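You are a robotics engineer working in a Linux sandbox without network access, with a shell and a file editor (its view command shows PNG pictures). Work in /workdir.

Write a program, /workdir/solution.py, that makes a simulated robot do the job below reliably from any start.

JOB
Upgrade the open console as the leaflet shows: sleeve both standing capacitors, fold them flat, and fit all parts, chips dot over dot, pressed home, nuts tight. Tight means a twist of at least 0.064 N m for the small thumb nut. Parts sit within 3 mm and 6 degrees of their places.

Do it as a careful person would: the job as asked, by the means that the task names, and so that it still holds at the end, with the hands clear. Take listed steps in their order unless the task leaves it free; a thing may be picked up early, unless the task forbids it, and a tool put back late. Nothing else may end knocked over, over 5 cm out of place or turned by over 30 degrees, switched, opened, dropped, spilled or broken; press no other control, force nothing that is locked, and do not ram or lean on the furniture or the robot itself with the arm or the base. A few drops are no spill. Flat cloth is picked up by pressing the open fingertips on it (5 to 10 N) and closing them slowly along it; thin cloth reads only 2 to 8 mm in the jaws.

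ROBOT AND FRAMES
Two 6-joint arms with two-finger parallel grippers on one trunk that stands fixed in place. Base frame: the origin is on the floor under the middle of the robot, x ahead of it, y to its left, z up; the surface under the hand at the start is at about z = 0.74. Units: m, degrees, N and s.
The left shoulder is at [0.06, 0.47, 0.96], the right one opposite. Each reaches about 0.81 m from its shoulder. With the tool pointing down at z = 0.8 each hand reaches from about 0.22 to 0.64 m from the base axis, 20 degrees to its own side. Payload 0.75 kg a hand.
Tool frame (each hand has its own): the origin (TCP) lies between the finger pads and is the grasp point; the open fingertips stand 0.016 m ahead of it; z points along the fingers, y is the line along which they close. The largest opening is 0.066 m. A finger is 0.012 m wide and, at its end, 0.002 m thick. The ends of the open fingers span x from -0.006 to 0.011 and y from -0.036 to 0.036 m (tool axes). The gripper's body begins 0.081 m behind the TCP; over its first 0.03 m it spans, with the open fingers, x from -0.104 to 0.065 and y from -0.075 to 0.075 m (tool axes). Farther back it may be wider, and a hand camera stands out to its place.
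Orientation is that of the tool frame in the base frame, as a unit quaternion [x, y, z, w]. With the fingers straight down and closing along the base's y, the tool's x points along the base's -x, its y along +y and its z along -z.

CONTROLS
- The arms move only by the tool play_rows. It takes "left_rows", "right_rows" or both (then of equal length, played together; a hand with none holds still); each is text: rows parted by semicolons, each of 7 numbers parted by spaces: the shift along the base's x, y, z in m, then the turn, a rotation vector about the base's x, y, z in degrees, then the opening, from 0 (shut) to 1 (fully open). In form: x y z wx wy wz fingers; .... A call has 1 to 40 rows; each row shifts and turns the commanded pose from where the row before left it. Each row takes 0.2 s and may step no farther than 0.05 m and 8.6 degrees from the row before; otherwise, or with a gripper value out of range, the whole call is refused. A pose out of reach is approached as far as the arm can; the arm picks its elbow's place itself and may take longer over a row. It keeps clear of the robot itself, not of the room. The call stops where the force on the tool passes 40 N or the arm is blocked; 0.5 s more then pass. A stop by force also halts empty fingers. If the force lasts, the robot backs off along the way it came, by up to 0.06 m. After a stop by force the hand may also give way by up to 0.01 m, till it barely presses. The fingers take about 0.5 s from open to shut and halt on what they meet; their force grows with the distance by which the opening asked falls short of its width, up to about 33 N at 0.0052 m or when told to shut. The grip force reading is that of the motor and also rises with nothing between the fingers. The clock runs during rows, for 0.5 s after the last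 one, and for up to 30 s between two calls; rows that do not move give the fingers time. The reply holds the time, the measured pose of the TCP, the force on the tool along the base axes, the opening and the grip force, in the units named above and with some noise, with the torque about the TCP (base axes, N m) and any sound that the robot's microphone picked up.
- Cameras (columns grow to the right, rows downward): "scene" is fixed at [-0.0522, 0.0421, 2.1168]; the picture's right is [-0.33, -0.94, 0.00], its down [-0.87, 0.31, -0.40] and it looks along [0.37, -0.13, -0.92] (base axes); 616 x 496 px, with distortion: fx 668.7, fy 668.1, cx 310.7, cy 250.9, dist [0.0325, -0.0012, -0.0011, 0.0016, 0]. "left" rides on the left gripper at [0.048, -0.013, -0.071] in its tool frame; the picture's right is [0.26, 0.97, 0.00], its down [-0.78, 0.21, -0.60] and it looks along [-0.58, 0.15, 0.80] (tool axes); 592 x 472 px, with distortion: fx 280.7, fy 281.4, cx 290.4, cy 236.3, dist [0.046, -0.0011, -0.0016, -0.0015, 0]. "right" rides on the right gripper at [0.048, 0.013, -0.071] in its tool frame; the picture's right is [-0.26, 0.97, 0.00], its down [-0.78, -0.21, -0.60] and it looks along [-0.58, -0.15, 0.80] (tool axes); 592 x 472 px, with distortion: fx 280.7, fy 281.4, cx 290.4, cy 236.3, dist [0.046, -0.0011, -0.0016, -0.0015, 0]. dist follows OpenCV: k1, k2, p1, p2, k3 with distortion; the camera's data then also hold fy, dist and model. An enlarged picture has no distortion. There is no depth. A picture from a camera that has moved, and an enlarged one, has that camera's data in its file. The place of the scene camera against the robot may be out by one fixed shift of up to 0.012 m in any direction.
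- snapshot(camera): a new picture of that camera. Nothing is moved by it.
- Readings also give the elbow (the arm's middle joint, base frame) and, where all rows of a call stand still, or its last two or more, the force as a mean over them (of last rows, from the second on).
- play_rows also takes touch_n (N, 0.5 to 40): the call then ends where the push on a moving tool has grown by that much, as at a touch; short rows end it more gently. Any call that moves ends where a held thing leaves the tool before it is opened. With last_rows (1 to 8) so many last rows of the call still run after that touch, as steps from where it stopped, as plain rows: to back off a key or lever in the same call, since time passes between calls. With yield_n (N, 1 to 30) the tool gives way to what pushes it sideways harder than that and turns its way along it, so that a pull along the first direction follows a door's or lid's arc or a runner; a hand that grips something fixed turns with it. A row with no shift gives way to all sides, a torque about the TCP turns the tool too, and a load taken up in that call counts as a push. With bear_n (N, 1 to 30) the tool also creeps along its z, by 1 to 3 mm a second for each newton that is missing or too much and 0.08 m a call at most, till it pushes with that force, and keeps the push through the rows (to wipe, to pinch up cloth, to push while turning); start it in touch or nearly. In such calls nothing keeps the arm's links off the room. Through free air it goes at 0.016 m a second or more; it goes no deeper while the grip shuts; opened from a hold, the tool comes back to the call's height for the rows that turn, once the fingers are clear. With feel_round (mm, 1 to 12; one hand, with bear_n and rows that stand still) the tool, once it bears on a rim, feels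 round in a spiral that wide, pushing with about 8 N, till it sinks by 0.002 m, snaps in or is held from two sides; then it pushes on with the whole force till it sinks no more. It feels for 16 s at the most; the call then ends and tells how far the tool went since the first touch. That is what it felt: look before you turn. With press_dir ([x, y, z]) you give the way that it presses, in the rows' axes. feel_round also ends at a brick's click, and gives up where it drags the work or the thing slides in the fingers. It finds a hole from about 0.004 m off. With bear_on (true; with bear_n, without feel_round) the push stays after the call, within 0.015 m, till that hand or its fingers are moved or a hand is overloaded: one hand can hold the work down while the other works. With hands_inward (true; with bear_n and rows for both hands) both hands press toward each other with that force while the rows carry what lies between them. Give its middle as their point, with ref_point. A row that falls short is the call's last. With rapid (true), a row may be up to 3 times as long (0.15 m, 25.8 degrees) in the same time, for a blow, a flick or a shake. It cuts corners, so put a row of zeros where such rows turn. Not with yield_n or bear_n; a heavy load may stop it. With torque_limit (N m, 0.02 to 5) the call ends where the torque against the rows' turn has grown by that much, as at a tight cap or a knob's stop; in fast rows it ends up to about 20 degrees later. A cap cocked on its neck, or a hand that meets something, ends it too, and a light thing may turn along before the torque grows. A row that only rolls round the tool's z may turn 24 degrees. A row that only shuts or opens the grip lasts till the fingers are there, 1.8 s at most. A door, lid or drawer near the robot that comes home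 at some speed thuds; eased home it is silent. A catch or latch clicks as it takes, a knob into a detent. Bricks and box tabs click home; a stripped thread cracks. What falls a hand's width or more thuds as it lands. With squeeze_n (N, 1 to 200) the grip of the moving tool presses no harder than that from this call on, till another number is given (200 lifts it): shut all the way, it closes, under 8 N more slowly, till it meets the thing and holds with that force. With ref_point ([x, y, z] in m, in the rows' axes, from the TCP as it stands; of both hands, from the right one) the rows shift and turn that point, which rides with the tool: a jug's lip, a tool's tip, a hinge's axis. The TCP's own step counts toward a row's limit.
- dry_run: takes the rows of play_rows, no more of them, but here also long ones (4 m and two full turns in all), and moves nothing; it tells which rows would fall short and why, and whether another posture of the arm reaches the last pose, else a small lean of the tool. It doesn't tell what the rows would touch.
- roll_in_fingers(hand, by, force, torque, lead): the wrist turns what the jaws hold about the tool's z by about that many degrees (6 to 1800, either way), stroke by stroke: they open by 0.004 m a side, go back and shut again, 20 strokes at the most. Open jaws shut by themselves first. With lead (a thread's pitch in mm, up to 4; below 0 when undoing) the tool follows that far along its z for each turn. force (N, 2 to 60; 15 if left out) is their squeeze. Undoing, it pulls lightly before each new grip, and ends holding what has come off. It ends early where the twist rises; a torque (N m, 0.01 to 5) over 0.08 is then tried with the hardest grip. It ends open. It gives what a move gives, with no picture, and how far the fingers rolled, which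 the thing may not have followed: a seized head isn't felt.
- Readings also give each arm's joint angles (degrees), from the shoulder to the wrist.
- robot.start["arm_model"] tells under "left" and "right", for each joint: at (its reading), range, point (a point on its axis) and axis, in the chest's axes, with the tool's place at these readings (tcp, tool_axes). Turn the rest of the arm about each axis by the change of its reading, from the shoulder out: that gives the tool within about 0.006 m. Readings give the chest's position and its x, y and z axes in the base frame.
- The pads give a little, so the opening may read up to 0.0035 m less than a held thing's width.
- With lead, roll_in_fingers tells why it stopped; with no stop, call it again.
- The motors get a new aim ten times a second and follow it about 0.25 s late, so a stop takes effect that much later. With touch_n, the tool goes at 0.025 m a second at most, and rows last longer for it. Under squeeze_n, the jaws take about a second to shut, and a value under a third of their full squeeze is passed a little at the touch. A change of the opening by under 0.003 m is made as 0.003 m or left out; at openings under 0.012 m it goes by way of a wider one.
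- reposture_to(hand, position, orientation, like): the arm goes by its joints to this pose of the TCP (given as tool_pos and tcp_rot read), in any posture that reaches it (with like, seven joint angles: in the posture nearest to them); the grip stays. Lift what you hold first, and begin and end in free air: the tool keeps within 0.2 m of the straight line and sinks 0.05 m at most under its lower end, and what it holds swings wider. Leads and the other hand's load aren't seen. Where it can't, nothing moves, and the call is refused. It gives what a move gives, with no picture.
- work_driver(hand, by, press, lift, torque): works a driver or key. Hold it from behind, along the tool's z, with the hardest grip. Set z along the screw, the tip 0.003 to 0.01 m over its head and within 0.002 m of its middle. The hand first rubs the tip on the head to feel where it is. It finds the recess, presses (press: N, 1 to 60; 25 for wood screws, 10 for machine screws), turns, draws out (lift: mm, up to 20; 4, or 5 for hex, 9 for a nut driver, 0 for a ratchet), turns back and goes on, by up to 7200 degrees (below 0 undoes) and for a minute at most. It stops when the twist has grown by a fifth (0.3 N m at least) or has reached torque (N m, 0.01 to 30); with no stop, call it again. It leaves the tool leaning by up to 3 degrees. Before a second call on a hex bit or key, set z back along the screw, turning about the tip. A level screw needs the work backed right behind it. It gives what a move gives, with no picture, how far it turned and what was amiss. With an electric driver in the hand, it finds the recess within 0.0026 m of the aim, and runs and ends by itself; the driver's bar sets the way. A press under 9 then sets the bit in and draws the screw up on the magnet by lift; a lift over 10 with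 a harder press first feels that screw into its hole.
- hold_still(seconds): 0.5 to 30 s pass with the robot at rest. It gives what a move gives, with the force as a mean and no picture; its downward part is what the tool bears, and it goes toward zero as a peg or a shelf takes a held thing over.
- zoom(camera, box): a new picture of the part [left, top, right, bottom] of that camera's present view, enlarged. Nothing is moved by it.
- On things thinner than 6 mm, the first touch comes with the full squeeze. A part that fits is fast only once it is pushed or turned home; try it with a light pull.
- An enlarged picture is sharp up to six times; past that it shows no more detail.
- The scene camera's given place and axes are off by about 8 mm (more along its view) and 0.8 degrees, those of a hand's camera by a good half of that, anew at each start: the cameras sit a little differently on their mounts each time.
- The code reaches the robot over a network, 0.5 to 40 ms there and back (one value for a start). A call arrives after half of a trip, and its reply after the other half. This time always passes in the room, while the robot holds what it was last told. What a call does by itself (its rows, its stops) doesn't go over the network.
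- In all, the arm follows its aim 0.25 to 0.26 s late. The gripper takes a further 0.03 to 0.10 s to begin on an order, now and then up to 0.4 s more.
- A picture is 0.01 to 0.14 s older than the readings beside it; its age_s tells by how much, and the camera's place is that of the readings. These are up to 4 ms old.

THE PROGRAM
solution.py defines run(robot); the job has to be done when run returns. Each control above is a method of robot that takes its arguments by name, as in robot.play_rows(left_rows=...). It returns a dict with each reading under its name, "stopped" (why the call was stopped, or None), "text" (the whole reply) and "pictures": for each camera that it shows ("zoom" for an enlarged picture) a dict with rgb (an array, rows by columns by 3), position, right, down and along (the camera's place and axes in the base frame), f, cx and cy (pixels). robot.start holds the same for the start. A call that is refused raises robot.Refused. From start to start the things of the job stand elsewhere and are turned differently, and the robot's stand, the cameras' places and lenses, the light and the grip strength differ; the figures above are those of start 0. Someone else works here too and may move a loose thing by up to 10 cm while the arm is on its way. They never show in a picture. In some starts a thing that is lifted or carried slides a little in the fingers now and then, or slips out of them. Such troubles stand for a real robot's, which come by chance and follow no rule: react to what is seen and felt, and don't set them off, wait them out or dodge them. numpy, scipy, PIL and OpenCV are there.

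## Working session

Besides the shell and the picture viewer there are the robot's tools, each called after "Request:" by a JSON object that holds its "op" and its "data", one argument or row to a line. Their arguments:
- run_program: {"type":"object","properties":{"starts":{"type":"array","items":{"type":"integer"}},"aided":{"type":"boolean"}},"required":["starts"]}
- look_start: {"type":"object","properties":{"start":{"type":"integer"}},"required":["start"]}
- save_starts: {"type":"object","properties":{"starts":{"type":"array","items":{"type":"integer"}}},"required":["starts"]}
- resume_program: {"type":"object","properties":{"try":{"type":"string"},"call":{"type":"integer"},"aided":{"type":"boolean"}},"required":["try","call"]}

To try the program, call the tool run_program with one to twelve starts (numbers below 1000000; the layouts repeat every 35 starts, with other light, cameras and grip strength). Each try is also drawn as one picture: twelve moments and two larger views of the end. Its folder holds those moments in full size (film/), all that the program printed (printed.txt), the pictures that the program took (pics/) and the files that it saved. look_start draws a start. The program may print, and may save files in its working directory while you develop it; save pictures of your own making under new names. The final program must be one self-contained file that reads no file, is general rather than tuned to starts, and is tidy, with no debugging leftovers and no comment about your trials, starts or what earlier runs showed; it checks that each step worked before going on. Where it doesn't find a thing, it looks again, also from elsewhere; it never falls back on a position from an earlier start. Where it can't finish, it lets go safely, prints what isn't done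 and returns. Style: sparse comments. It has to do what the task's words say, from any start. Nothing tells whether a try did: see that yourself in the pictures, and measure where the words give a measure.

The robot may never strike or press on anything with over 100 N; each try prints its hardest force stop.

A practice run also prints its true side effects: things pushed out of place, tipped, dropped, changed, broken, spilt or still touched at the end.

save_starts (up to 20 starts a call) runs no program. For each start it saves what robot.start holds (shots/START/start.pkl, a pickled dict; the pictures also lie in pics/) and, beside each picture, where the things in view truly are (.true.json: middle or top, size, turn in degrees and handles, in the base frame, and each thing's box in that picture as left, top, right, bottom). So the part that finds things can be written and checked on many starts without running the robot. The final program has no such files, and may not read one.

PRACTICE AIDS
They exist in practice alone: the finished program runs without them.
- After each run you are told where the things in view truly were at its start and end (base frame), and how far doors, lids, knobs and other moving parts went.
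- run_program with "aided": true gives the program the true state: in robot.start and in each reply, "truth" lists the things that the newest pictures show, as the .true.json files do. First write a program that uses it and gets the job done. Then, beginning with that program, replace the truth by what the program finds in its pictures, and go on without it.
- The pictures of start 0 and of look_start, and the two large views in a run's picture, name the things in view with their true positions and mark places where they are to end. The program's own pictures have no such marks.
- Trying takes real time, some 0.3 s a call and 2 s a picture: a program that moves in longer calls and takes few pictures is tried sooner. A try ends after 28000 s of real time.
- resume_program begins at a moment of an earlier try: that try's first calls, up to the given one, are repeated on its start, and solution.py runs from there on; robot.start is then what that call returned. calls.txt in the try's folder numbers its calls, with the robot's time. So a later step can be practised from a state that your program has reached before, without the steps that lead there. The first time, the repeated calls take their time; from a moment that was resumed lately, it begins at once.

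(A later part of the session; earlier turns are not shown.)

```bash
cd /workdir; cat src/g_sight.py src/h_plan.py
```

```text
from g_paint import *


# ---------------------------------------------------------------- looking for parts

class Eyes(Bench):
    """Keeps clues to where parts lie, and shares the missing kinds out among them."""

    def __init__(self, robot):
        super().__init__(robot)
        self.clues, self.phantoms, self.rounds, self.pending = [], [], 0, [[]]

    def free_arms(self):
        return [arm for arm in self.arms if not arm.load]

    def clear_for(self, arm):
        for other in self.arms:
            if other is not arm and effort(other.q, parking(other)) > 12 * DEG:
                self.park(other)

    def look_down(self, point, distance, size, arms=None, whim=0.0):
        """A picture of a point from as nearly overhead as can be; whim is how far off that it may be by chance."""
        land, best = self.terrain(), (np.inf, None, None)
        wish = unit(np.r_[np.tan(whim) * unit(self.random.normal(size=2)), -1])
        for farther in (0, 40, 90):
            for arm in arms or self.free_arms():
                q, rays = viewpoints(arm, point, distance + farther, land)
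                cost = angle(rays, wish) + 0.1 * effort(q, arm.goal) + 0.1 * (effort(arm.q, parking(arm)) < 12 * DEG)
                if len(q) and cost.min() < best[0]:
                    best = cost.min(), arm, q[np.argmin(cost)]
            if best[0] < 50 * DEG:
                break
        _, arm, q = best
        if arm is None:
            return None
        with contextlib.suppress(NoWay):
            self.clear_for(arm)
            arm.opening = JAWS
            travel(arm, q, land)
            return arm.look_at(point, size)

    def find_tray(self):
        """Finds the tray from a picture of each end."""
        guess, views = shift(*(self.console[:2, 3] - [20, 0]), FLOOR), []
        for attempt in range(3):
            for arm, side in zip(self.arms, (-1, 1)):
                view = self.look_down(apply(guess, [0, 220 * side, 0]), 380, 480, [arm], 0.2 * attempt)
                views += [view] * (view is not None)
            starts = [shift(x, y, 0) @ guess for x in (-40, 0, 40) for y in (-40, 0, 40)]
            score, self.tray = best_in_views(TRAY, views[-2:], starts)
            if score > 0.4:
                self.mat = self.tray
                return
        raise Trouble('the tray was not found')

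    def wanted(self):
        kinds = [kind for kind, _ in STEPS]
        for part in {*self.fitted, *[arm.load for arm in self.arms if arm.load]}:
            kinds.remove(part.kind)
        return kinds

    def kinds(self):
        return [kind for kind in KINDS if kind in self.wanted()]

    def on_console(self, point):
        return bool(np.all(np.abs(apply(inv(self.console), point)[:2]) < [131, 86]))

    def ground(self, point):
        return np.r_[point[:2], FLOOR + PCB * self.on_console(point)]

    def sort_clues(self):
        self.loose = share_out(self.clues, self.wanted())
        self.clutter = [c for c in self.clues if c.likeness > 0.5 and all(overlap(c, p) < 0.2 for p in self.loose)]

    def forget(self, part):
        self.clues = [c for c in self.clues if overlap(c, part) < 0.2]
        self.sort_clues()

    def take_in(self, view, point, radius, expected=None, thorough=True):
        found = Sight(self, view, point, thorough).parts(self.kinds(), point, radius, self.terrain(bare=True), expected)
        for clue in found:
            clue.studied = expected.studied + 1 if expected else 0
            bars = [0.7 if p.kind is clue.kind else 0.4 for p in self.phantoms if overlap(clue, p) > 0.5]
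            if self.on_console(clue.middle):
                bars += [0.4, 110 / clue.area * (clue.kind in CHIPS)]
            if clue.likeness > max([0.2 * min(clue.studied, 1), *bars]):
                self.clues.append(clue)
        self.sort_clues()
        spy.show(view, 'look', *[(p.kind.sketch, p.pose) for p in self.loose if p in found]); spy.state('look', point=point, radius=radius, tray=self.tray, mat=self.mat, console=self.console, seen=view.n)  #dev

    def scan(self, points, distance, radius, whim=0.0, until=None):
        """Takes point after point off the list and looks round it, till there is a fair clue to the given kind."""
        while points:
            point = self.ground(points.pop(0))
            view = self.look_down(point, distance, 2 * radius + 80, whim=whim)
            if view is not None:
                before = list(self.loose)
                self.take_in(view, point, radius)
                if any(p.kind is until and p.likeness > 0.35 and p not in before for p in self.loose):
                    return True
        return False

    def grid(self, xs, ys):
        return [apply(self.mat, [x, y, 0]) for row, y in enumerate(ys) for x in xs[::1 - 2 * (row % 2)]]

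    def strips(self):
        """Points on the dark mat before and behind the tray."""
        return self.grid((-168,), np.arange(-210, 211, 70)) + self.grid((168,), np.arange(210, -211, -70))

    def survey(self):
        self.find_tray()
        views = [(point, self.look_down(point, 300, 245, [self.arms[int(point[1] > -10)]]))
                 for point in self.grid((-130, 0, 130), (375, 250, 125, 0, -125, -250, -375))]
        views = [(point, view) for point, view in views if view is not None]
        ends = [min(views, key=lambda v: norm(v[0] - apply(self.tray, [-150, y, 0])))[1] for y in (-220, 220)]
        self.mat, self.surveyed = mat_under(self.tray, ends), True
        spy.log('tray', untwist(self.tray), untwist(inv(self.tray) @ self.mat))  #dev
        while views:
            point, view = views.pop()
            self.take_in(view, point, 80, thorough=False)
        if sum(part.likeness > 0.3 for part in self.loose) < len(STEPS):
            spy.log('strips', [(p.kind.name, round(p.likeness, 2)) for p in self.loose if p.likeness <= 0.3], len(self.loose))  #dev
            self.scan(self.strips(), 180, 42)
        spy.log('survey', *[f'\n    {p.kind.name} {p.middle} up {p.pose[2, 2]:.2f} worth {p.worth:.0f} like {p.likeness:.2f} {p.dotted}' for p in self.loose + self.clutter])  #dev

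    def study(self, part):
        """Replaces the clues at a part's place by what a close picture shows."""
        point, radius = self.ground(part.middle), 24
        view = self.look_down(point, 170, 120, whim=0.25 * min(part.studied, 1))
        if view is None:
            part.studied += 1
            return
        self.clues = [c for c in self.clues if c is not part and (norm((c.middle - point)[:2]) > radius - 4 or in_view(view, c) < 0.8)]
        self.take_in(view, point, radius, part)
        spy.log('study', part.kind.name, point, *[f'{p.kind.name} {p.middle} up {p.pose[2, 2]:.2f} worth {p.worth:.0f} like {p.likeness:.2f} {p.dotted};' for p in self.loose if norm(p.middle - point) < 40])  #dev

    def look_round(self, kind, point):
        """Looks for a part that has been moved or dropped near a point."""
        spy.log('look round', kind.name, point)  #dev
        if not self.scan([point], 330, 110, until=kind):
            self.scan([point + [x, y, 0] for x, y in ((-60, -60), (60, -60), (60, 60), (-60, 60))], 260, 70, 0.15, kind)

    def recheck(self, part):
        self.study(part)
        if not any(p.kind is part.kind and p.likeness > 0.2 and norm((p.middle - part.middle)[:2]) < 30 for p in self.loose):
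            self.look_round(part.kind, part.middle)

    def search(self, kind):
        """Goes on looking over the whole bench, in another way at each round."""
        if not self.pending[0]:
            board = [apply(self.console, [x, y, 0]) for x, y in ((-85, -42), (0, -42), (85, -42), (85, 42), (0, 42), (-85, 42))]
            ways = [(self.grid((-150, -30, 90, 170), np.arange(-420, 421, 120)), 250, 70), (board, 200, 52),
                    (self.strips(), 180, 42), (self.grid((-140, 0, 140), np.arange(520, -521, -130)), 300, 80)]
            self.pending = *ways[self.rounds % len(ways)], 0.1 + 0.05 * self.rounds
            self.rounds += 1
        spy.log('search', kind.name, self.rounds, len(self.pending[0]))  #dev
        self.scan(*self.pending, kind)

    def see_console(self, view, screens=(), near=None):
        """Measures the console in a picture; tells whether that went well."""
        board = self.board()
        fit = track(board, view, self.console, 5, stiffness(4, 1), screens=screens, grain=0.5)
        if fit.score < 0.58:
            wide = track(board, view, self.console, 22, stiffness(10, 2), (-4, -2, 0, 2, 4), screens)
            fit = wide if wide.score > fit.score + 0.05 else fit
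        spy.log('console', fit.score, fit.seen, untwist(inv(self.console) @ fit.pose) / [1, 1, 1, DEG, DEG, DEG])  #dev
        moved = np.inf if near is None else norm(apply(fit.pose, near) - apply(self.console, near))
        seen = fit.score > (0.38 if moved < 1.5 else 0.48)
        if seen:
            self.set_console(fit.pose, near)
        return seen

    def glimpse(self, arm, spot, size, settle=True):
        """Measures the console round a spot on it, past what the arm holds."""
        screens = [(arm.load.kind.shape, arm.tool @ arm.held)] if arm.load else []
        view = arm.look_at(apply(self.console, spot), size, settle)
        seen = self.see_console(view, screens, spot)
        spy.show(view, 'both', (self.board(), self.console), *screens)  #dev
        return seen

    def aim_at(self, arm, spot, size, settle=True):
        if not self.glimpse(arm, spot, size, settle):
            arm.adrift = True
            raise Trouble('the console is not where it was')

    def check_console(self):
        """Finds the console again after it may have been moved."""
        for attempt in range(4):
            view = self.look_down(apply(self.console, [0, 0, PCB]), 260, 260, whim=0.2 * attempt)
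            if view is not None:
                rough = track(self.board(), view, self.console, 45, stiffness(20, 3), range(-12, 13, 3))
                if rough.score > 0.45:
                    self.set_console(rough.pose)
                    return self.see_console(view)
            if attempt == 1:
                arm = self.free_arms()[0]
                self.clear_for(arm)
                self.set_console(self.find_console(arm)[1].pose)


def best_in_views(shape, views, starts):
    """The level pose of a large shape that suits all the views best, and its score."""
    prior, best = stiffness((20, 20, 1), (0.3, 0.3, 1)), (0.0, starts[0])
    for view in views:
        M = max((track(shape, view, M, 25, prior, grain=1.6) for M in starts), key=lambda f: f.score).pose
        fits = [fit_edges(shape, other, M, 10, prior) for other in views]
        best = max(best, (np.mean([f.score for f in fits]), blend(fits[0].pose, fits[-1].pose, 0.5)), key=lambda b: b[0])
    return best[0], level(best[1], FLOOR)


def mat_under(tray, views):
    """The mat's pose: the shift from the tray's at which its edge stands out most."""
    steps, score = np.array([[x, y, 0] for x in range(-25, 26) for y in range(-25, 26)]), 0
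    for view in views:
        P, _, out, tone, *_ = MAT_EDGE.edges(apply(inv(tray), view.camera[:3, 3]))
        u = [view.project(apply(tray, (P + side * out)[(tone < 0) & (P[:, 0] < -150)] + steps[:, None])) for side in (-1.2, 1.2)]
        inside, outside = (sample(view.soft(1.5), v).sum(2) + 30 for v in u)
        score += np.sum(np.clip(np.log(outside / inside), 0, 0.5) * view.free(u[0]) * view.free(u[1]), 1)
    return tray @ shift(steps[np.argmax(score)])
from g_sight import *


# ---------------------------------------------------------------- choosing how to hold a part

TIP_CORNERS = np.array([[x, y, TIP] for x in (-2, 8.8) for y in (0, 2)])
HAND_OUTLINE = np.concatenate([corners((-38, -75, -111), (38, 75, -79)), corners((-106, -24, -140), (-45, 24, -93)),
                               corners((38, -28, -95), (62, 28, -66)), corners((-42, -42, -240), (42, 42, -130))])
MARGINS = ((5.0, 0.0), (3.0, 0.25), (1.6, 0.7))


class NoHold(Trouble):
    """The fingers have no room at a part."""


def hand_cost(arm, tools, terrain, gap, rise=30.0, lean_cost=0.7):
    """How awkward each tool pose is, coming down from above; infinite where it can't be done."""
    cost = np.full(len(tools), np.inf)
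    lean = np.arccos(np.clip(-tools[:, 2, 2], -1, 1))
    k = np.flatnonzero(lean < 72 * DEG)
    q, raised = arm.solve(tools[k]), arm.solve(shift(0, 0, rise) @ tools[k])
    fine = arm.reaches(q, 0.5 * DEG) & arm.reaches(raised, 0.5 * DEG)
    k, q = k[fine], q[fine]
    fine = terrain.over(tools[k], HAND_OUTLINE, True) > 4
    k, q = k[fine], q[fine] / DEG
    room = terrain.body_room(tools[k], gap)
    strain = (np.maximum(56 - q[:, 2], 0) / 24) ** 2 + (np.maximum(np.abs(q[:, 3]) - 50, 0) / 60) ** 2
    strain += 3 * np.maximum(0.17 - unit(tools[k, :3, :3] @ (arm.mount[:3, 3] - TIP_MIDDLE))[:, 2], 0)
    strain += (np.maximum(32 - q[:, 4], 0) / 18) ** 2 + (np.maximum(np.abs(q[:, 5]) - 120, 0) / 80) ** 2
    cost[k] = np.where(room > 4, strain + lean_cost * (lean[k] / (45 * DEG)) ** 2 + 3 / np.maximum(room, 1), np.inf)
    return cost


class Chances:
    """The cost of each hold on a part at one pose, and which of its like poses and which opening that takes."""

    def __init__(self, arm, kind, M, terrain, seat=False, floor=None, lean_cost=0.7):
        G, poor, grips = kind.holds()
        widths = np.array([g.width for g in grips])
        likes = M @ kind.likes[::1 if floor is None or not kind.round else 2]
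        self.pose, self.likes = M, likes
        self.cost = np.full(poor.shape, np.inf)
        self.like, self.margin = np.zeros(poor.shape, int), np.zeros(poor.shape)
        for width in np.unique(widths):
            ways = np.flatnonzero((widths == width) & [g.fits or not seat for g in grips])
            tools = (likes[:, None] @ G[ways, 4]).reshape(-1, 4, 4)
            coarse = hand_cost(arm, tools, terrain, min(width + 10, JAWS), lean_cost=lean_cost)
            coarse = (coarse + 3 * np.abs(tools[:, 2, 1]) * kind.round).reshape(len(likes), -1)
            for rank in np.argsort(coarse, 0)[:1 if floor is not None else 10]:
                use = np.isfinite(coarse[rank, np.arange(len(ways))])
                if use.any():
                    self._weigh(ways[use], rank[use], coarse[rank[use], np.flatnonzero(use)], G, width, terrain, floor)

    def _weigh(self, ways, like, coarse, G, width, terrain, floor):
        tools = (self.likes[like][:, None] @ G[ways]).reshape(-1, 4, 4)
        if floor is not None:
            tips = np.concatenate(both_fingers(TIP_CORNERS, width + 10))
            rooms = [np.min(tools[:, 2, :3] @ tips.T, 1) + tools[:, 2, 3] - floor]
        else:
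            swept = [terrain.tip_room(tools, min(width + 2 * m, JAWS)) for m in (0, 1.6, 3.2, 5, 6.6)]
            rooms = [np.min(swept[:n], 0) for n in (5, 4, 3)]
        for room, (margin, extra) in zip(rooms, MARGINS):
            cost = np.where(room > -0.2, extra + 0.3 / (np.maximum(room, 0) + 0.7), np.inf).reshape(len(ways), -1)
            cost = cost + coarse[:, None]
            better = cost < self.cost[ways]
            for mine, new in ((self.cost, cost), (self.like, like[:, None]), (self.margin, margin)):
                mine[ways] = np.where(better, new, mine[ways])


class Move:
    """One hold on a part, from where it lies to its seat or to a free spot."""

    def __init__(self, arm, kind, start, end, index, final):
        G, _, grips = kind.holds()
        self.arm, self.hold, self.final = arm, G[index], final
        self.axis, self.width = grips[index[0]].axis, grips[index[0]].width
        self.like = inv(start.pose) @ start.likes[start.like[index]]
        self.target = end.likes[end.like[index]]
        self.openings = [min(self.width + 2 * c.margin[index], JAWS) for c in (start, end)]


def free_spots(bench, terrain, radius):
    """Level places with nothing near, and their heights."""
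    grid = np.stack(np.meshgrid(np.arange(200, 640, 2.0), np.arange(-520, 440, 2.0), indexing='ij'), -1)
    height = terrain.height(grid)
    usable = grid[..., 0] > bench.mat[0, 3] - 186
    for bump in bench.bumps:
        usable &= norm(grid - bump[:2]) > 35
    room = np.max([2 * cv2.distanceTransform(((height == z) & usable).astype(np.uint8), cv2.DIST_L2, 5)
                   for z in (FLOOR, TABLE)], 0)
    spots = []
    for wish in ((330, 0), (340, 130), (340, -140), (400, 230), (400, -260)):
        cost = norm(grid - wish) + 25 * (height == TABLE) + 4 * np.maximum(radius + 22 - room, 0)
        i, j = np.unravel_index(np.argmin(np.where(room > radius + 7, cost, np.inf)), cost.shape)
        if room[i, j] > radius + 7 and all(norm(grid[i, j] - s[:2]) > 30 for s in spots):
            spots.append(np.r_[grid[i, j], height[i, j]])
    return spots


def resting_places(bench, kind, terrain, headings=12):
    return [(pose(rot(EZ, turn * 2 * np.pi / headings), spot) @ rest, spot[2]) for spot in free_spots(bench, terrain, kind.radius)
            for rest in kind.rests for turn in range(1 if kind.round and abs(rest[2, 2]) > 0.9 else headings)]


def place_for_load(bench, arm):
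    """A pose on a free spot at which the part can be let go as it is held."""
    kind, terrain = arm.load.kind, bench.terrain()
    targets = [M @ like for M, _ in resting_places(bench, kind, terrain, 24) for like in kind.likes]
    odd, R = len(targets), (arm.tool @ arm.held)[:3, :3]
    targets += [pose(R, spot - R @ kind.middle * [1, 1, 0] - EZ * np.min(kind.outer @ R[2]))
                for spot in free_spots(bench, terrain, kind.radius)]
    targets = np.reshape(targets, (-1, 4, 4))
    tools = targets @ inv(arm.held)
    cost = hand_cost(arm, tools, terrain, arm.gap + 8) + norm(tools[:, :3, 3] - arm.tips) / 500 - 0.3 * targets[:, 2, 2]
    cost[odd:] += 4
    near = np.argsort(cost)[:300]
    cost = cost[near] + np.maximum(-terrain.tip_room(tools[near], arm.gap + 8), 0)
    if not np.isfinite(cost.min(initial=np.inf)):
        raise Trouble(f'no place for the {kind.name}')
    return targets[near[np.argmin(cost)]]


def plan(bench, part, seat, barred=()):
    """The first move of the cheapest way to the seat; with no seat, to a free spot, and chips face up."""
    kind, terrain = part.kind, bench.terrain([part])
    lean_cost = 2.0 if kind is NUT else 0.7
    G, poor, _ = kind.holds()
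    starts = [Chances(arm, kind, part.pose, terrain) for arm in bench.arms]
    for start, arm in zip(starts, bench.arms):
        for side, tool in barred:
            near = np.einsum('ij,...ij', tool[:3, :3], start.likes[start.like][..., :3, :3] @ G[..., :3, :3]) > 2.9
            start.cost = start.cost + 1.5 * near * (side == arm.side)
    ends = [] if seat is None else [Chances(arm, kind, seat, terrain, True, lean_cost=lean_cost) for arm in bench.arms]
    choices = [(starts[a].cost + poor + end.cost, a, end, True) for a, end in enumerate(ends)]
    if min([c[0].min() for c in choices], default=np.inf) > 4.0:
        places = resting_places(bench, kind, bench.terrain() if seat is None and kind not in CHIPS else terrain)
        stages = [[Chances(arm, kind, M, terrain, floor=floor) for arm in bench.arms] for M, floor in places]
        costs = np.array([[c.cost for c in stage] for stage in stages]).reshape(-1, 2, *poor.shape)
        direct = np.array([end.cost for end in ends]) if ends else np.inf
        left = np.array([0 if seat is None and (kind not in (*CHIPS, CARD) or M[2, 2] > 0.9) else np.inf for M, _ in places])
        for _ in range(3):
            onward = np.minimum(direct, np.min(costs + left[:, None, None, None], 0, initial=np.inf))
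            left = np.minimum(left, 1.2 + np.min(costs + poor + onward, (1, 2, 3)))
        choices += [(starts[a].cost + poor + stage[a].cost + rest, a, stage[a], False)
                    for stage, rest in zip(stages, left) for a in (0, 1)]
    cost, a, end, final = min(choices, key=lambda c: c[0].min(), default=(np.array(np.inf), 0, None, False))
    if not np.isfinite(cost.min()):
        raise NoHold(f'no way to hold the {kind.name}')
    index = np.unravel_index(np.argmin(cost), cost.shape)
    spy.log('plan', kind.name, bench.arms[a].side, 'final' if final else 'stage', cost.min(), starts[a].cost[index], poor[index], end.cost[index], 'tip', apply(G[index], TIP_MIDDLE), 'z', G[index][:3, 2], 'y', G[index][:3, 1])  #dev
    return Move(bench.arms[a], kind, starts[a], end, index, final)
```

```bash
cd /workdir; cat src/i_hands.py
```

```text
from h_plan import *


# ---------------------------------------------------------------- picking and placing

def about_tips(M):
    return shift(TIP_MIDDLE) @ M @ shift(-TIP_MIDDLE)


SLIDES = [about_tips(pose(rot(EY, turn * DEG), (x, 0, z))) for turn in (-20, -10, 0, 10, 20) for x in (-3, 0, 3) for z in (-3, 0, 3, 6)]


def leans(part):
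    ups = np.array([(rest @ like)[2, :3] for rest in part.kind.rests for like in part.kind.likes])
    return part.kind in (CARD, JACK) or angle(ups, part.pose[2, :3]).min() > 4 * DEG


def turn_between(kind, A, B):
    return min(apart(A @ like, B)[1] for like in kind.likes)


def same(a, b):
    return a.kind is b.kind and norm(a.middle - b.middle) < 2 and turn_between(a.kind, a.pose, b.pose) < 12 * DEG


def descend(arm, M, rises, tolerance=0.7):
    """Comes down to M by way of the given heights, trimming the aim at each; returns the last miss."""
    for rise in rises:
        goal = shift(0, 0, rise) @ M
        for _ in range(3):
            arm.line(goal, learn=0.0)
            miss = arm.tips - apply(goal, TIP_MIDDLE)
            spy.log('descend', rise, miss)  #dev
            if norm(miss[:2]) < tolerance + 0.12 * max(rise, 0) or rise < 2 or miss[2] > 6:
                break
        if rise > 2:
            if miss[2] > 6:
                raise Trouble('something is in the way')
            arm.correct(0.55, rest=0)
    return miss


def feel_in(arm, tool_at, start, rest, guided=0.0, sways=2):
    """Lowers the tool till it bears, and feels round if that is above rest and guided; tool_at is its pose for a height."""
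    def height():
        return arm.tips[2] - apply(tool_at(0), TIP_MIDDLE)[2]

    descend(arm, tool_at(start - 2.5), (2.5,), 0.2)
    aim, pushed, tries = start, 0.0, 0
    while height() > rest - 4 and aim > rest - 12:
        before = height()
        if pushed < (7 if rest + 4 < before < guided else 3.8):
            step = 2 if before > start - 8 or before < rest + 4 or pushed else 4
            aim -= step
            arm.line(tool_at(aim), learn=None if pushed or before < rest + 3 else 0.0)
            fall = before - height()
            pushed = 0.0 if fall > 0.6 * step and (not pushed or fall > 2) else max(pushed + step - fall, 0)
            spy.log('feel', aim, arm.tips - apply(tool_at(0), TIP_MIDDLE), pushed, arm.force[2])  #dev
        elif before < max(rest + 1.4, guided) or tries == sways:
            break
        else:
            tries += 1
            arm.correct(1.0, height=0)
            arm.sway(1 + 1.3 * tries)
            pushed = max(pushed - before + height(), 0)
            spy.log('sway', tries, aim, arm.tips - apply(tool_at(0), TIP_MIDDLE))  #dev
    return height()


def see_held(arm):
    """Measures how the load sits in the fingers, also where it has slid."""
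    kind = arm.load.kind
    view = arm.look_at(apply(arm.tool @ arm.held, kind.middle), 2 * kind.radius + 16)
    shape, matcher = kind.shape, Matcher(view, 0.35 * view.f / 90)

    def fitted(held, anchor, loose):
        prior = carried(stiffness((loose, 0.3, 0.8 * loose), (1, 4 * loose, 1.5)), shift(-TIP_MIDDLE) @ anchor)
        M = matcher.match(shape, arm.tool @ held, 2, False)[1]
        return fit_edges(shape, view, M, 0.8 * view.f / 90, prior, arm.tool @ anchor)

    if arm.lost_load:
        raise Trouble(f'the {kind.name} has slipped out')
    fit = fitted(arm.held, arm.taken, 1)
    if fit.score < 0.8:
        slid = max((S @ arm.held for S in SLIDES), key=lambda held: matcher.match(shape, arm.tool @ held, 2, False)[0])
        other = fitted(slid, slid, 2)
        ranges = [norm(apply(f.pose, kind.middle) - view.camera[:3, 3]) for f in (fit, other)]
        if other.score > max(fit.score + 0.06 + 0.025 * np.ptp(ranges), 0.4):
            spy.log('slid', fit.score, other.score, untwist(shift(-TIP_MIDDLE) @ inv(arm.tool) @ other.pose @ inv(arm.taken) @ shift(TIP_MIDDLE)) / [1, 1, 1, DEG, DEG, DEG])  #dev
            fit, arm.taken = other, inv(arm.tool) @ other.pose
    spy.log('held', fit.score, fit.seen, untwist(shift(-TIP_MIDDLE) @ inv(arm.tool) @ fit.pose @ inv(arm.taken) @ shift(TIP_MIDDLE)) / [1, 1, 1, DEG, DEG, DEG], arm.gap); spy.show(view, 'held', (shape, fit.pose))  #dev
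    if fit.score > 0.35:
        arm.held = inv(arm.tool) @ fit.pose
    return fit


class Hands(Eyes):
    """Takes loose parts up and puts them down.

    barred are the holds that were tried, bumps the spots that were not free, doubted a part to look at again.
    """

    def __init__(self, robot):
        super().__init__(robot)
        self.barred, self.bumps, self.doubted = [], [], None

    def confirm(self, arm, part):
        """Makes sure from close by that a part lies as it is thought to."""
        kind, point, tilt = part.kind, self.ground(part.middle), 4 if leans(part) else 1.2
        view = arm.look_at(part.middle, 2 * kind.radius + 44)
        sight, prior = Sight(self, view, point), about_middle(kind, part.pose, (6, 6, 1.2), (tilt, tilt, 4))
        fits = [track(kind.shape, view, part.pose, reach, prior, (-6, 0, 6), grain=0.4) for reach in (2.5, 9)]
        fit, own = max(((fit, sight.judge(kind, fit)) for fit in fits), key=lambda pair: pair[1].worth)
        wrong, about = mark_shows(view, kind, fit.pose) is False, fit.pose @ pose(rot(EZ, np.pi))
        if kind in CHIPS and wrong and own.likeness > 0.2 and mark_shows(view, kind, about):
            part.pose, part.dotted, self.doubted = about, True, None
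            self.barred.pop()
            raise Trouble(f'the {kind.name} lies the other way round')
        rivals = [p for p in sight.parts(self.kinds(), point, 12, self.terrain(bare=True)) if overlap(p, own) > 0.3 and not same(p, own)]
        beaten = wrong or any(p.worth > 1.15 * own.worth + 20 for p in rivals)
        spy.log('confirm', kind.name, fit.score, untwist(inv(part.pose) @ fit.pose) / [1, 1, 1, DEG, DEG, DEG], 'own', own.worth, own.likeness, [(p.kind.name, round(p.worth)) for p in rivals], beaten); spy.show(view, 'confirm', (kind.shape, fit.pose))  #dev
        if (own.likeness < 0.1 and fit.score < 0.62) or (beaten and part.studied < 2):
            raise Trouble(f'the {kind.name} does not lie as it seemed to')
        part.pose, part.dotted = fit.pose, part.dotted or own.dotted

    def pick(self, part, move):
        arm, kind = move.arm, part.kind
        self.clear_for(arm)
        self.doubted, part.pose = part, part.pose @ move.like
        self.barred.append((arm.side, part.pose @ move.hold))
        arm.opening = min(move.width + 26, JAWS)
        travel(arm, arm.solve(shift(0, 0, 30) @ part.pose @ move.hold), self.terrain())
        self.confirm(arm, part)
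        rise = np.clip(part.top + 7 - apply(part.pose @ move.hold, TIP_MIDDLE)[2], 9, 24)
        arm.line(shift(0, 0, rise) @ part.pose @ move.hold)
        view = arm.look_at(part.middle, 2 * kind.radius + 10)
        fit = track(kind.shape, view, part.pose, 3, about_middle(kind, part.pose, (2, 2, 0.8), (1, 1, 2)), grain=0.4)
        spy.log('refit', kind.name, fit.score, untwist(inv(part.pose) @ fit.pose) / [1, 1, 1, DEG, DEG, DEG]); spy.show(view, 'refit', (kind.shape, fit.pose))  #dev
        if fit.score < 0.2 and part.studied < 2:
            raise Trouble(f'the {kind.name} has gone')
        part.pose, arm.opening = fit.pose, move.openings[0]
        grasp = part.pose @ move.hold
        room = self.terrain([part]).tip_room(grasp[None], arm.opening)[0]
        depth = -max(room, 0) - 1.5 if room < 1.3 else 0
        miss = descend(arm, grasp, (rise - 3, 3, depth), 0.25 * (arm.opening - move.width))
        if miss[2] > 1.2 - depth:
            arm.line(shift(0, 0, depth - min(miss[2], 3)) @ grasp, learn=None)
        spy.log('at grasp', room, arm.tips - apply(grasp, TIP_MIDDLE))  #dev
        arm.grip(0, kind.squeeze, 5)
        held = inv(arm.tool) @ part.pose
        middle, across = apply(held, kind.middle), held[:3, move.axis] * np.sign(held[1, move.axis])
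        arm.held = arm.taken = shift(middle * [1, 0, 1]) @ pose(swing(across, EY)) @ shift(-middle) @ held
        spy.log('gripped', arm.gap, move.width, arm.reply[arm.side + '_gripper_force'])  #dev
        if abs(arm.gap - move.width + 0.4) > 2.6:
            if arm.gap < 1.5 and sum(apart(tool, grasp)[0] < 30 for _, tool in self.barred) > 1:
                self.phantoms.append(part)
            arm.grip(move.openings[0])
            raise Trouble(f'the {kind.name} was not caught')
        arm.load, arm.slipped, self.doubted = part, False, None
        self.forget(part)
        arm.rise(28)

    def hover(self, arm, M):
        """Carries the load to a pose in the air and sees how it sits in the fingers."""
        kind = arm.load.kind
        travel(arm, arm.solve(M @ inv(arm.held)), self.terrain(), apply(arm.held, lattice(kind.outer.min(0), kind.outer.max(0), 12)))
        return see_held(arm)

    def let_go(self, arm, opening):
        part, arm.load = arm.load, None
        if part not in self.fitted:
            part.pose, self.doubted = arm.tool @ arm.held, part
        arm.grip(opening, rest=4)
        arm.rise(np.clip(part.top + 15 - arm.tips[2], 18, 36))
        arm.grip(opening + 22)
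        return part

    def set_down(self, arm, target, opening):
        self.hover(arm, shift(0, 0, 24) @ target)
        self.bumps.append(apply(target, arm.load.kind.middle))
        descend(arm, target @ inv(arm.held), (10, 3, -1.5), 2)
        self.bumps.pop()
        part = self.let_go(arm, opening)
        sure = part.kind not in CHIPS or part.dotted
        laid = Part(part.kind, shift((part.middle - apply(target, part.kind.middle)) * [1, 1, 0]) @ target, part.worth, part.worth / (0.6 if sure else 0.3))
        laid.dotted, self.doubted = part.dotted, None
        self.clues = [c for c in self.clues if overlap(c, laid) < 0.2] + [laid]
        self.sort_clues()

    def move_aside(self, part):
        move = plan(self, part, None, self.barred)
        self.pick(part, move)
        self.set_down(move.arm, move.target, move.openings[1])

    def hand_at(self, point, across, tilts=range(-32, 33, 8), gap=0.0):
        """The arm and the pose that best bring the fingertips to a point, closing along a level line."""
        R = np.array([rot(np.cross(across, EZ), tilt * DEG) @ rot(across, lean * DEG) @ np.c_[np.cross(EZ, y), y, -EZ]
                      for y in (across, -across) for tilt in tilts for lean in range(-40, 41, 8)])
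        tools, land = poses(R, point - R @ TIP_MIDDLE), self.terrain()
        costs = np.array([hand_cost(arm, tools, land, gap, lean_cost=1.5) + 0.1 * effort(np.nan_to_num(arm.solve(tools)), arm.goal)
                          for arm in self.arms])
        if not np.isfinite(costs.min()):
            raise Trouble('out of reach')
        side, k = np.unravel_index(np.argmin(costs), costs.shape)
        self.clear_for(self.arms[side])
        return self.arms[side], tools[k]

    def straddle(self, spot, opening):
        """Lowers open fingers to either side of a spot on the console, across its length; returns the arm and its pose."""
        arm, M = self.hand_at(apply(self.console, spot), self.console[:3, 1], (0,), opening)
        arm.opening = opening
        travel(arm, arm.solve(shift(0, 0, 30) @ M), self.terrain())
        self.aim_at(arm, spot, 130)
        M = shift(apply(self.console, spot) - apply(M, TIP_MIDDLE)) @ M
        descend(arm, M, (12, 4, -1))
        return arm, M

    def recover(self):
        """Brings the hands up and empty after a mishap, and looks at what it may have changed."""
        jolted = any(arm.adrift for arm in self.arms)
        for arm in self.arms:
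            if arm.lost_load:
                self.doubted, arm.load = Part(arm.load.kind, arm.tool @ arm.held), None
                self.sort_clues()
            if self.terrain().tip_room(arm.tool[None], arm.gap, True)[0] < 24 + 20 * bool(arm.load):
                arm.grip(0 if arm.load else arm.gap + 4)
                arm.rise(36)
        if jolted:
            self.check_console()
        for arm in self.arms:
            if arm.load:
                self.clear_for(arm)
                self.set_down(arm, place_for_load(self, arm), arm.gap + 8)
        part, self.doubted = self.doubted, None
        if part:
            self.recheck(part)
```

```bash
cd /workdir; cat src/j_job.py
```

```text
from i_hands import *


# ---------------------------------------------------------------- the job

# Heights over its seat: where a part first meets the console, where it stops unforced, and below which it is in.
ENTRIES = {SLEEVE: (30, 0, 19), SPACER: (19, 0, 9), CARD: (9, 1, 3.2), NUT: (6, 4, 5.4), LID: (9, 1, 4.5), SINK: (17, 0, 6),
           JACK: (7, 1, 3.5), GUIDE: (15, 0, 7), **dict.fromkeys(CHIPS, (4, 1, 3.1))}
SNAPPING = (*CHIPS, CARD, LID, JACK)
CLEARLY_SEEN = {SINK: 0.37, LID: 0.5, JACK: 0.5, NUT: 0.45}
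RESTS_ON = {CARD: SPACER, NUT: CARD, GRAPHICS: CARD}
STROKE, NUT_RUN, NUT_GRIP, TIGHT = 150 * DEG, 1400 * DEG, 4.6, 0.13
PATIENCE = 5000
PATIENCE = 3400  #dev


def sits(kind, M, seat):
    """Whether a part at M is in its seat, if not yet home."""
    off = apply(M, kind.middle) - apply(seat, kind.middle)
    aside, above = {SLEEVE: (4.5, 5), NUT: (2.2, 6.5)}.get(kind, (2.2, 2.8))
    return norm(off[:2]) < aside and off[2] < above and turn_between(kind, M, seat) < (20 if kind.round else 8) * DEG


def sleeve_seat(k, degrees):
    """Where a sleeve sits on a capacitor that is folded so far."""
    return pivot(k, degrees) @ shift(0, 0, 2)


class Job(Hands):
    def __init__(self, robot):
        super().__init__(robot)
        self.seated, self.bent, self.station = {}, set(), None
        self.troubled = self.card_moved = False

    def locate(self, kind):
        """The likeliest loose part of a kind, searched for and looked at closely where need be."""
        for _ in range(60):
            part = max((p for p in self.loose if p.kind is kind), key=lambda p: p.likeness, default=None)
            if part is None:
                self.seek(kind)
                continue
            unsure = kind in CHIPS and part.pose[2, 2] > 0.7 and not part.dotted
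            if part.studied > 1 or (part.likeness > (0.55, 0.3)[part.studied] and not unsure):
                return part
            self.study(part)
        raise Hopeless(f'no {kind.name} was made out')

    def seek(self, kind):
        """Looks for a missing part, first under the card."""
        card = next((p for p in self.loose if p.kind is CARD), None)
        if card and not self.card_moved:
            self.card_moved, place = True, card.middle
            with contextlib.suppress(NoHold):
                self.move_aside(card)
            self.scan([place], 220, 70)
        elif self.pending[0] or self.rounds < 5:
            if self.rounds == 3 and not self.pending[0]:
                self.phantoms = []
            self.search(kind)
        else:
            raise Hopeless(f'no {kind.name} was found')

    def make_room(self, part):
        """Looks again at a part that offers no hold, then clears its neighbours away, and at last distrusts it."""
        if part.studied < 2:
            return self.study(part)
        for other in sorted(self.loose, key=lambda p: norm(p.middle - part.middle) - p.kind.radius):
            if other is not part and norm(other.middle - part.middle) < other.kind.radius + part.kind.radius + 14:
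                with contextlib.suppress(NoHold):
                    return self.move_aside(other)
        self.phantoms.append(part)
        self.forget(part)

    def offer(self, arm, seat, aside):
        """Lines the load up over its seat and lowers it in; returns the height at which it stays."""
        kind = arm.load.kind
        entry, rest, inside = ENTRIES[kind]
        middle = apply(seat, kind.middle)

        def tool_at(height):
            return self.console @ shift(*aside, height) @ seat @ inv(arm.held)

        if self.hover(arm, self.console @ shift(0, 0, entry + 16) @ seat).score < 0.25:
            raise Trouble(f'the {kind.name} has turned in the fingers')
        for height in (entry + 9, entry + 5):
            if height < entry + 9:
                see_held(arm)
            self.aim_at(arm, middle, 130, False)
            if kind is not SLEEVE and self.terrain().tip_room(tool_at(rest)[None], arm.gap)[0] < -2.5:
                raise Trouble(f'the {kind.name} has slid too far')
            arm.line(tool_at(height))
        left = feel_in(arm, tool_at, entry + 2.5, rest, inside * (kind is SLEEVE))
        spy.log('left', kind.name, left)  #dev
        if kind is NUT and left < inside + 0.5:
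            # A nut that has caught the thread stays behind under a light pull.
            arm.roll(arm.solve(shift(0, 0, -3) @ arm.tool), STROKE)
            arm.grip(0, 4)
            arm.rise(14)
            arm.grip(0, kind.squeeze)
        elif left > inside or kind in SNAPPING:
            return left
        see_held(arm)
        self.glimpse(arm, middle, 130, False)
        off = apply(inv(self.console) @ arm.tool @ arm.held, kind.middle) - middle
        spy.log('seen at', off)  #dev
        return off[2] if norm(off[:2]) < (4.8 if kind.round else 2.5) else entry

    def put_in(self, arm, seat):
        """Offers the load to its seat till it goes in or stays behind there."""
        kind = arm.load.kind
        entry, _, inside = ENTRIES[kind]
        arm.heard = []
        for attempt in range(2 if kind is SLEEVE else 5):
            try:
                left = self.offer(arm, seat, self.random.normal(0, 0.5, 2) * (attempt > 1))
                if left < inside or (kind in SNAPPING and 'snap' in arm.heard):
                    return
                arm.rise(max(entry + 12 - left, 8))
            except Trouble:
                if arm.lost_load and apart(arm.tool @ arm.held, self.console @ seat)[0] < entry + 26:
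                    spy.log('stayed behind', kind.name, arm.gap)  #dev
                    return
                raise
        raise Trouble(f'the {kind.name} does not go in')

    def count_in(self, n, part):
        part.seat, self.seated[n] = shift(STEPS[n][1]), part
        part.pose = self.console @ part.seat
        self.fitted.append(part)

    def place(self, n):
        """Brings a part to the seat of step n, or at least a move nearer to it."""
        kind, seat = STEPS[n][0], self.console @ shift(STEPS[n][1])
        for part in self.loose:
            if part.kind is kind and sits(kind, part.pose, seat):
                spy.log('found in its seat', kind.name)  #dev
                self.count_in(n, part)
                self.phantoms.append(part)
                return self.forget(part)
        if n in self.bent:
            self.bent.remove(n)
            self.stand_up(n)
        part = self.locate(kind)
        if sits(kind, part.pose, seat):
            return
        try:
            move = plan(self, part, None if kind in CHIPS and not part.dotted and part.studied < 3 else seat, self.barred)
        except NoHold:
            spy.log('no hold', kind.name, part.middle, part.studied, part.likeness)  #dev
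            return self.make_room(part)
        arm, seat = move.arm, inv(self.console) @ move.target
        self.pick(part, move)
        if not move.final:
            return self.set_down(arm, move.target, move.openings[1])
        if kind is NUT:
            q = arm.solve(move.target @ NUT.likes @ inv(arm.held))
            seat = seat @ NUT.likes[np.argmin(np.where(arm.reaches(q), np.abs(q[:, 5] + 0.85 * STROKE), 9))]
        if kind is SLEEVE:
            self.bent.add(n)
        self.put_in(arm, seat)
        try:
            if kind in SNAPPING and not arm.lost_load:
                arm.grip(0, 200)
                press(arm, (10, 18, 24))
                arm.push(3, squeeze_n=5)
        finally:
            self.count_in(n, part)
            part.fast = kind in SNAPPING and 'snap' in arm.heard
            self.let_go(arm, move.openings[1])
        if not part.fast and kind is not NUT:
            part.fast = self.in_place(n, arm) and kind not in SNAPPING

    def in_place(self, n, arm=None):
        """Tells whether the part of step n is in its seat; if not, it counts as loose again."""
        part = self.seated[n]
        kind, middle = part.kind, apply(part.seat, part.kind.middle)
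        seats = np.array([sleeve_seat(n, a) for a in (0, 10, 20)] if kind is SLEEVE else [shift(0, 0, 2 * (kind is NUT)) @ part.seat])
        self.fitted.remove(part)
        try:
            for attempt in range(3):
                point, size = apply(self.console, middle), kind.radius + 100
                view = arm.look_at(point, size) if arm and not attempt else self.look_down(point, 170, size, whim=0.25 * attempt)
                if view is None:
                    continue
                self.see_console(view, [(kind.shape, self.console @ part.seat)], middle)
                fits = [(track(kind.shape, view, M, 4, about_middle(kind, M, (3, 3, 1.2), 2), grain=0.4), M) for M in self.console @ seats]
                fit, M = max(fits, key=lambda pair: pair[0].score)
                spy.log('in place', kind.name, fit.score, apply(fit.pose, kind.middle) - apply(M, kind.middle), apart(fit.pose, M)[1] / DEG, mark_shows(view, kind, fit.pose)); spy.show(view, 'seat', (self.board(), self.console), (kind.shape, fit.pose))  #dev
                wrong_way = kind in CHIPS and mark_shows(view, kind, fit.pose) is False
                if fit.score > CLEARLY_SEEN.get(kind, 0.6) and sits(kind, fit.pose, M) and not wrong_way:
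                    return True
        finally:
            self.fitted.append(part)
        self.fitted.remove(self.seated.pop(n))
        self.recheck(Part(kind, self.console @ part.seat))
        return False

    def press_top(self, n):
        """Presses a part home with the shut fingertips."""
        part = self.seated[n]
        spot = apply(part.seat, [0, 0, part.kind.outer[:, 2].max()])
        arm, M = self.hand_at(apply(self.console, spot) + EZ, self.console[:3, int(part.kind in (LID, JACK))])
        R = M[:3, :3]
        tip = TIP_MIDDLE + 4.5 * np.clip(-R[2, 0] / 0.06, -1, 1) * EX

        def tool_at(height):
            return pose(R, apply(self.console, spot + height * EZ) - R @ tip)

        arm.opening, arm.heard = 34, []
        travel(arm, arm.solve(tool_at(24)), self.terrain())
        self.aim_at(arm, spot, 120)
        arm.grip(0, 200)
        descend(arm, tool_at(0), (10,), 1)
        feel_in(arm, tool_at, 5, 0, sways=0)
        press(arm, (12, 20, 27 + 3 * min(part.presses, 1)))
        part.fast, part.presses = 'snap' in arm.heard, part.presses + 1
        arm.rise(24)
        arm.grip(45)
        part.fast = part.fast or (self.in_place(n, arm) and part.presses > 2)

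    def tighten(self, n):
        """Runs a nut down its stud stroke by stroke, at last slowly and with the hardest grip."""
        nut = self.seated[n]
        foot = nut.seat[:3, 3]
        arm, M = self.hand_at(apply(self.console, foot + 5 * EZ), self.console[:3, 0])
        R = arm.tool_at(np.r_[arm.solve(M)[:5], -STROKE])[:3, :3]

        def tool_at(height):
            return pose(R, apply(self.console, foot + height * EZ) - R @ [1, 0, TIP])

        arm.opening = 24
        travel(arm, arm.solve(tool_at(28)), self.terrain())
        self.aim_at(arm, foot, 110)
        descend(arm, tool_at(NUT_GRIP), (14, 7, 0))
        strikes = 0
        try:
            while not nut.fast:
                slowly = nut.turned > NUT_RUN
                arm.grip(0, 200 if slowly else 15, 4)
                spy.log('stroke', nut.turned / DEG, apply(inv(self.console) @ arm.tool, [0, 0, TIP]) - foot, arm.gap, 'drift', apply(self.console, foot) - apply(self.station, foot))  #dev
                if abs(arm.gap - 13) > 2.2 or nut.turned > 3 * NUT_RUN:
                    break
                back = (apply(self.station, foot) - apply(self.console, foot)) * [1, 1, 0]
                q = arm.solve(shift(back / max(norm(back) / 3, 1)) @ tool_at(NUT_GRIP))
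                # A stroke that is cut short may have met the end of the thread, so the next one is slow.
                turned, nut.turned = nut.turned + 2 * STROKE, max(nut.turned + STROKE, NUT_RUN + STROKE)
                for to in np.linspace(-STROKE, STROKE, 26)[1:] if slowly else [STROKE]:
                    arm.roll(q, to, rest=3 if slowly else 1)
                    strikes = tally_twist(arm, strikes) if slowly else 0
                    if strikes > 2:
                        nut.fast = True
                        break
                nut.turned = turned
                if not nut.fast:
                    arm.grip(24)
                    arm.roll(arm.solve(tool_at(NUT_GRIP)), -STROKE)
                    self.glimpse(arm, foot, 100)
                    if abs(apply(inv(self.console) @ arm.tool, [0, 0, TIP])[2] - foot[2] - NUT_GRIP + 0.3) < 2.5:
                        arm.correct(0.6, 0.5)
                        arm.line(tool_at(NUT_GRIP), learn=None)
                    else:
                        descend(arm, tool_at(NUT_GRIP), (7, 0))
        finally:
            arm.grip(24, rest=3)
        arm.rise(26)
        if not nut.fast and self.in_place(n, arm):
            nut.turned = min(nut.turned, 2 * NUT_RUN)

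    def fit(self, n):
        if self.done(n):
            return True
        if n not in self.seated:
            self.place(n)
        elif STEPS[n][0] is NUT:
            self.tighten(n)
        elif STEPS[n][0] in SNAPPING:
            self.press_top(n)
        else:
            part = self.seated[n]
            part.fast = self.in_place(n)
        return self.done(n)

    def stand_up(self, k):
        """Centres a bare capacitor between the fingers, since a sleeve that did not go on may have bent it over."""
        arm, _ = self.straddle(np.r_[CAPACITORS[k], CAP_TOP - 6], 50)
        arm.grip(0, 5, 6)
        spy.log('stand up', arm.gap)  #dev
        arm.grip(30, rest=3)
        arm.rise(34)

    def fold(self, k):
        """Pushes a sleeved capacitor over along its arc with the shut fingers."""
        def tool_at(degrees, clear):
            return pose(R, apply(self.console @ pivot(k, degrees), [0, 4.3 + clear, 18]) - R @ TIP_MIDDLE)

        sleeve, middle = self.seated[k], apply(pivot(k, 45), [0, 5, 18])
        arm, M = self.hand_at(apply(self.console, middle), self.console[:3, 1])
        R, arm.opening = M[:3, :3], 30
        travel(arm, arm.solve(shift(0, 0, 30) @ tool_at(0, 13)), self.terrain())
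        self.aim_at(arm, middle, 130)
        arm.opening = 0
        descend(arm, tool_at(0, 13), (14, 0), 1.5)
        arm.through(arm.solve(np.array([tool_at(a, 2 - a / 45) for a in range(0, 91, 6)])), learn=None)
        arm.line(tool_at(90, -5), learn=None)
        spy.log('folded', arm.tips - apply(tool_at(90, 0), TIP_MIDDLE), arm.force, arm.heard)  #dev
        arm.line(tool_at(90, 34), learn=None)
        self.folded[k], sleeve.seat = True, sleeve_seat(k, 90)
        arm.grip(50)
        view = arm.look_at(apply(self.console, middle), 110)
        self.see_console(view, near=middle)
        fits = [track(SLEEVE.shape, view, self.console @ sleeve_seat(k, a), 1.5, stiffness((1, 1, 2.5), 1), grain=0.4) for a in (90, 75, 60, 40, 20, 0)]
        spy.log('fold', np.array([f.score for f in fits]), untwist(inv(self.console @ sleeve.seat) @ fits[0].pose)); spy.show(view, 'fold', (self.board(), self.console), (SLEEVE.shape, fits[0].pose))  #dev
        if fits[0].score < max(0.4, *[f.score - 0.03 for f in fits]):
            self.folded[k], sleeve.seat = False, sleeve_seat(k, 0)
        self.set_console(self.console, middle)
        return self.folded[k]

    def farthest_seat(self, M):
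        shoulders = np.array([arm.chain.shoulder for arm in self.arms])
        return max(norm((apply(M, at) - shoulders)[:, :2]).min() + 65 * (kind is NUT) for kind, at in STEPS)

    def draw_console(self):
        """Draws the console a little nearer by its video socket where a seat is at the end of the arms' reach."""
        if self.farthest_seat(self.console) < 680:
            return True
        if self.station is None:
            steps = [shift(x, y, 0) for x in range(-32, 1, 2) for y in range(-24, 25, 2) if np.hypot(x, y) < 34.5]
            self.station = min(steps, key=lambda S: max(self.farthest_seat(S @ self.console), 672) + 0.05 * norm(S[:3, 3])) @ self.console
        way = (self.station - self.console)[:3, 3] * [1, 1, 0]
        if norm(way) < 5:
            return True
        for part in self.loose:
            if np.any(np.all(np.abs(apply(inv(self.station) @ part.pose, part.kind.skin)[:, :2]) < [140, 96], 1)):
                self.move_aside(part)
                return False
        spot = np.array([25, -4, PCB + 1])
        arm, M = self.straddle(spot, 30)
        try:
            arm.grip(0, 200, 4)
            spy.log('drag', way, arm.gap, arm.tips - apply(M, TIP_MIDDLE))  #dev
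            if abs(arm.gap - 19) < 3:
                arm.line(shift(way) @ M, 4, learn=None)
                lag = np.clip((way + apply(M, TIP_MIDDLE) - arm.tips) @ unit(way), 0, 10)
                arm.line(shift(way + lag * unit(way)) @ M, 4, learn=None)
                spy.log('dragged', arm.tips - apply(M, TIP_MIDDLE), arm.force)  #dev
                arm.relax()
                self.set_console(shift((arm.tips - apply(M, TIP_MIDDLE)) * [1, 1, 0]) @ self.console)
        finally:
            arm.grip(30, rest=3)
        arm.rise(34)
        if not self.glimpse(arm, spot, 130):
            self.check_console()
        return False

    def persist(self, step, *args, attempts=20, patience=PATIENCE):
        """Repeats a step till it tells that it is done."""
        self.barred, self.rounds, self.pending = [], 0, [[]]
        for _ in range(attempts):
            if max(arm.reply['t'] for arm in self.arms) > patience:
                break
            try:
                if self.troubled:
                    self.recover()
                self.troubled = False
                if step(*args):
                    return True
            except Exception as trouble:
                spy.log('TROUBLE', trouble) if isinstance(trouble, Trouble) else spy.crash()  #dev
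                if not isinstance(trouble, Trouble) and _ > 2: self.troubled = True; break  #dev
                self.troubled = True
                if isinstance(trouble, Hopeless):
                    break
        return False

    def done(self, n):
        return n in self.seated and self.seated[n].fast

    def assemble(self):
        for n, (kind, _) in enumerate(STEPS):
            if not self.done(n) and all(self.done(m) for m, (other, _) in enumerate(STEPS) if other is RESTS_ON.get(kind)):
                self.persist(self.fit, n)
                spy.log('STEP', n, kind.name, self.done(n))  #dev
            for k in (0, 1) if n == 1 else ():
                if self.done(k) and not self.folded[k]:
                    self.persist(self.fold, k, attempts=4)

    def work(self):
        self.prepare()
        retry(self.survey)
        self.persist(self.draw_console, attempts=6)
        self.station = self.console
        self.assemble()
        # Nothing snaps on the heat sink and the guide, so they are checked last; what is missing gets a second turn.
        for n, (kind, _) in enumerate(STEPS):
            if kind in (SINK, GUIDE) and self.done(n):
                self.persist(self.look_over, n, attempts=2)
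        self.assemble()

    def look_over(self, n):
        return n not in self.seated or self.in_place(n)

    def withdraw(self):
        for arm in self.arms:
            self.park(arm)
        return True

    def left_to_do(self):
        return ([f'fit the {kind.name}' for n, (kind, _) in enumerate(STEPS) if not self.done(n)]
                + ['fold a capacitor' for folded in self.folded if not folded])


def press(arm, forces):
    """Pushes down ever harder till something snaps home."""
    arm.goal = arm.q.copy()
    for force in forces:
        if 'snap' not in arm.heard:
            arm.push(force)
            spy.log('press', force, arm.tips - apply(arm.tool_at(arm.goal), TIP_MIDDLE), arm.force, arm.heard)  #dev


def tally_twist(arm, strikes):
    """Adds up the evidence that a nut is tight; the torque reading is too noisy to trust once."""
    twist = arm.twist()
    if twist > TIGHT:
        twist = min(twist, arm.twist(True) + 0.02)
    if twist < 0.6 * TIGHT and strikes < 2:
        return 0
    return strikes + int(twist > TIGHT) + int(twist > 1.45 * TIGHT)


def run(robot):
    robot = spy.start(robot)  #dev
    job = Job(robot)
    try:
        job.work()
    except Exception as error:
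        print('Stopped:', error)
        spy.crash()  #dev
        job.troubled = True
    job.persist(job.withdraw, attempts=4, patience=np.inf)
    undone = job.left_to_do()
    print('Not done: ' + ', '.join(undone) if undone else 'The console is upgraded.')
    spy.log('END', undone, spy.cpu())  #dev
```

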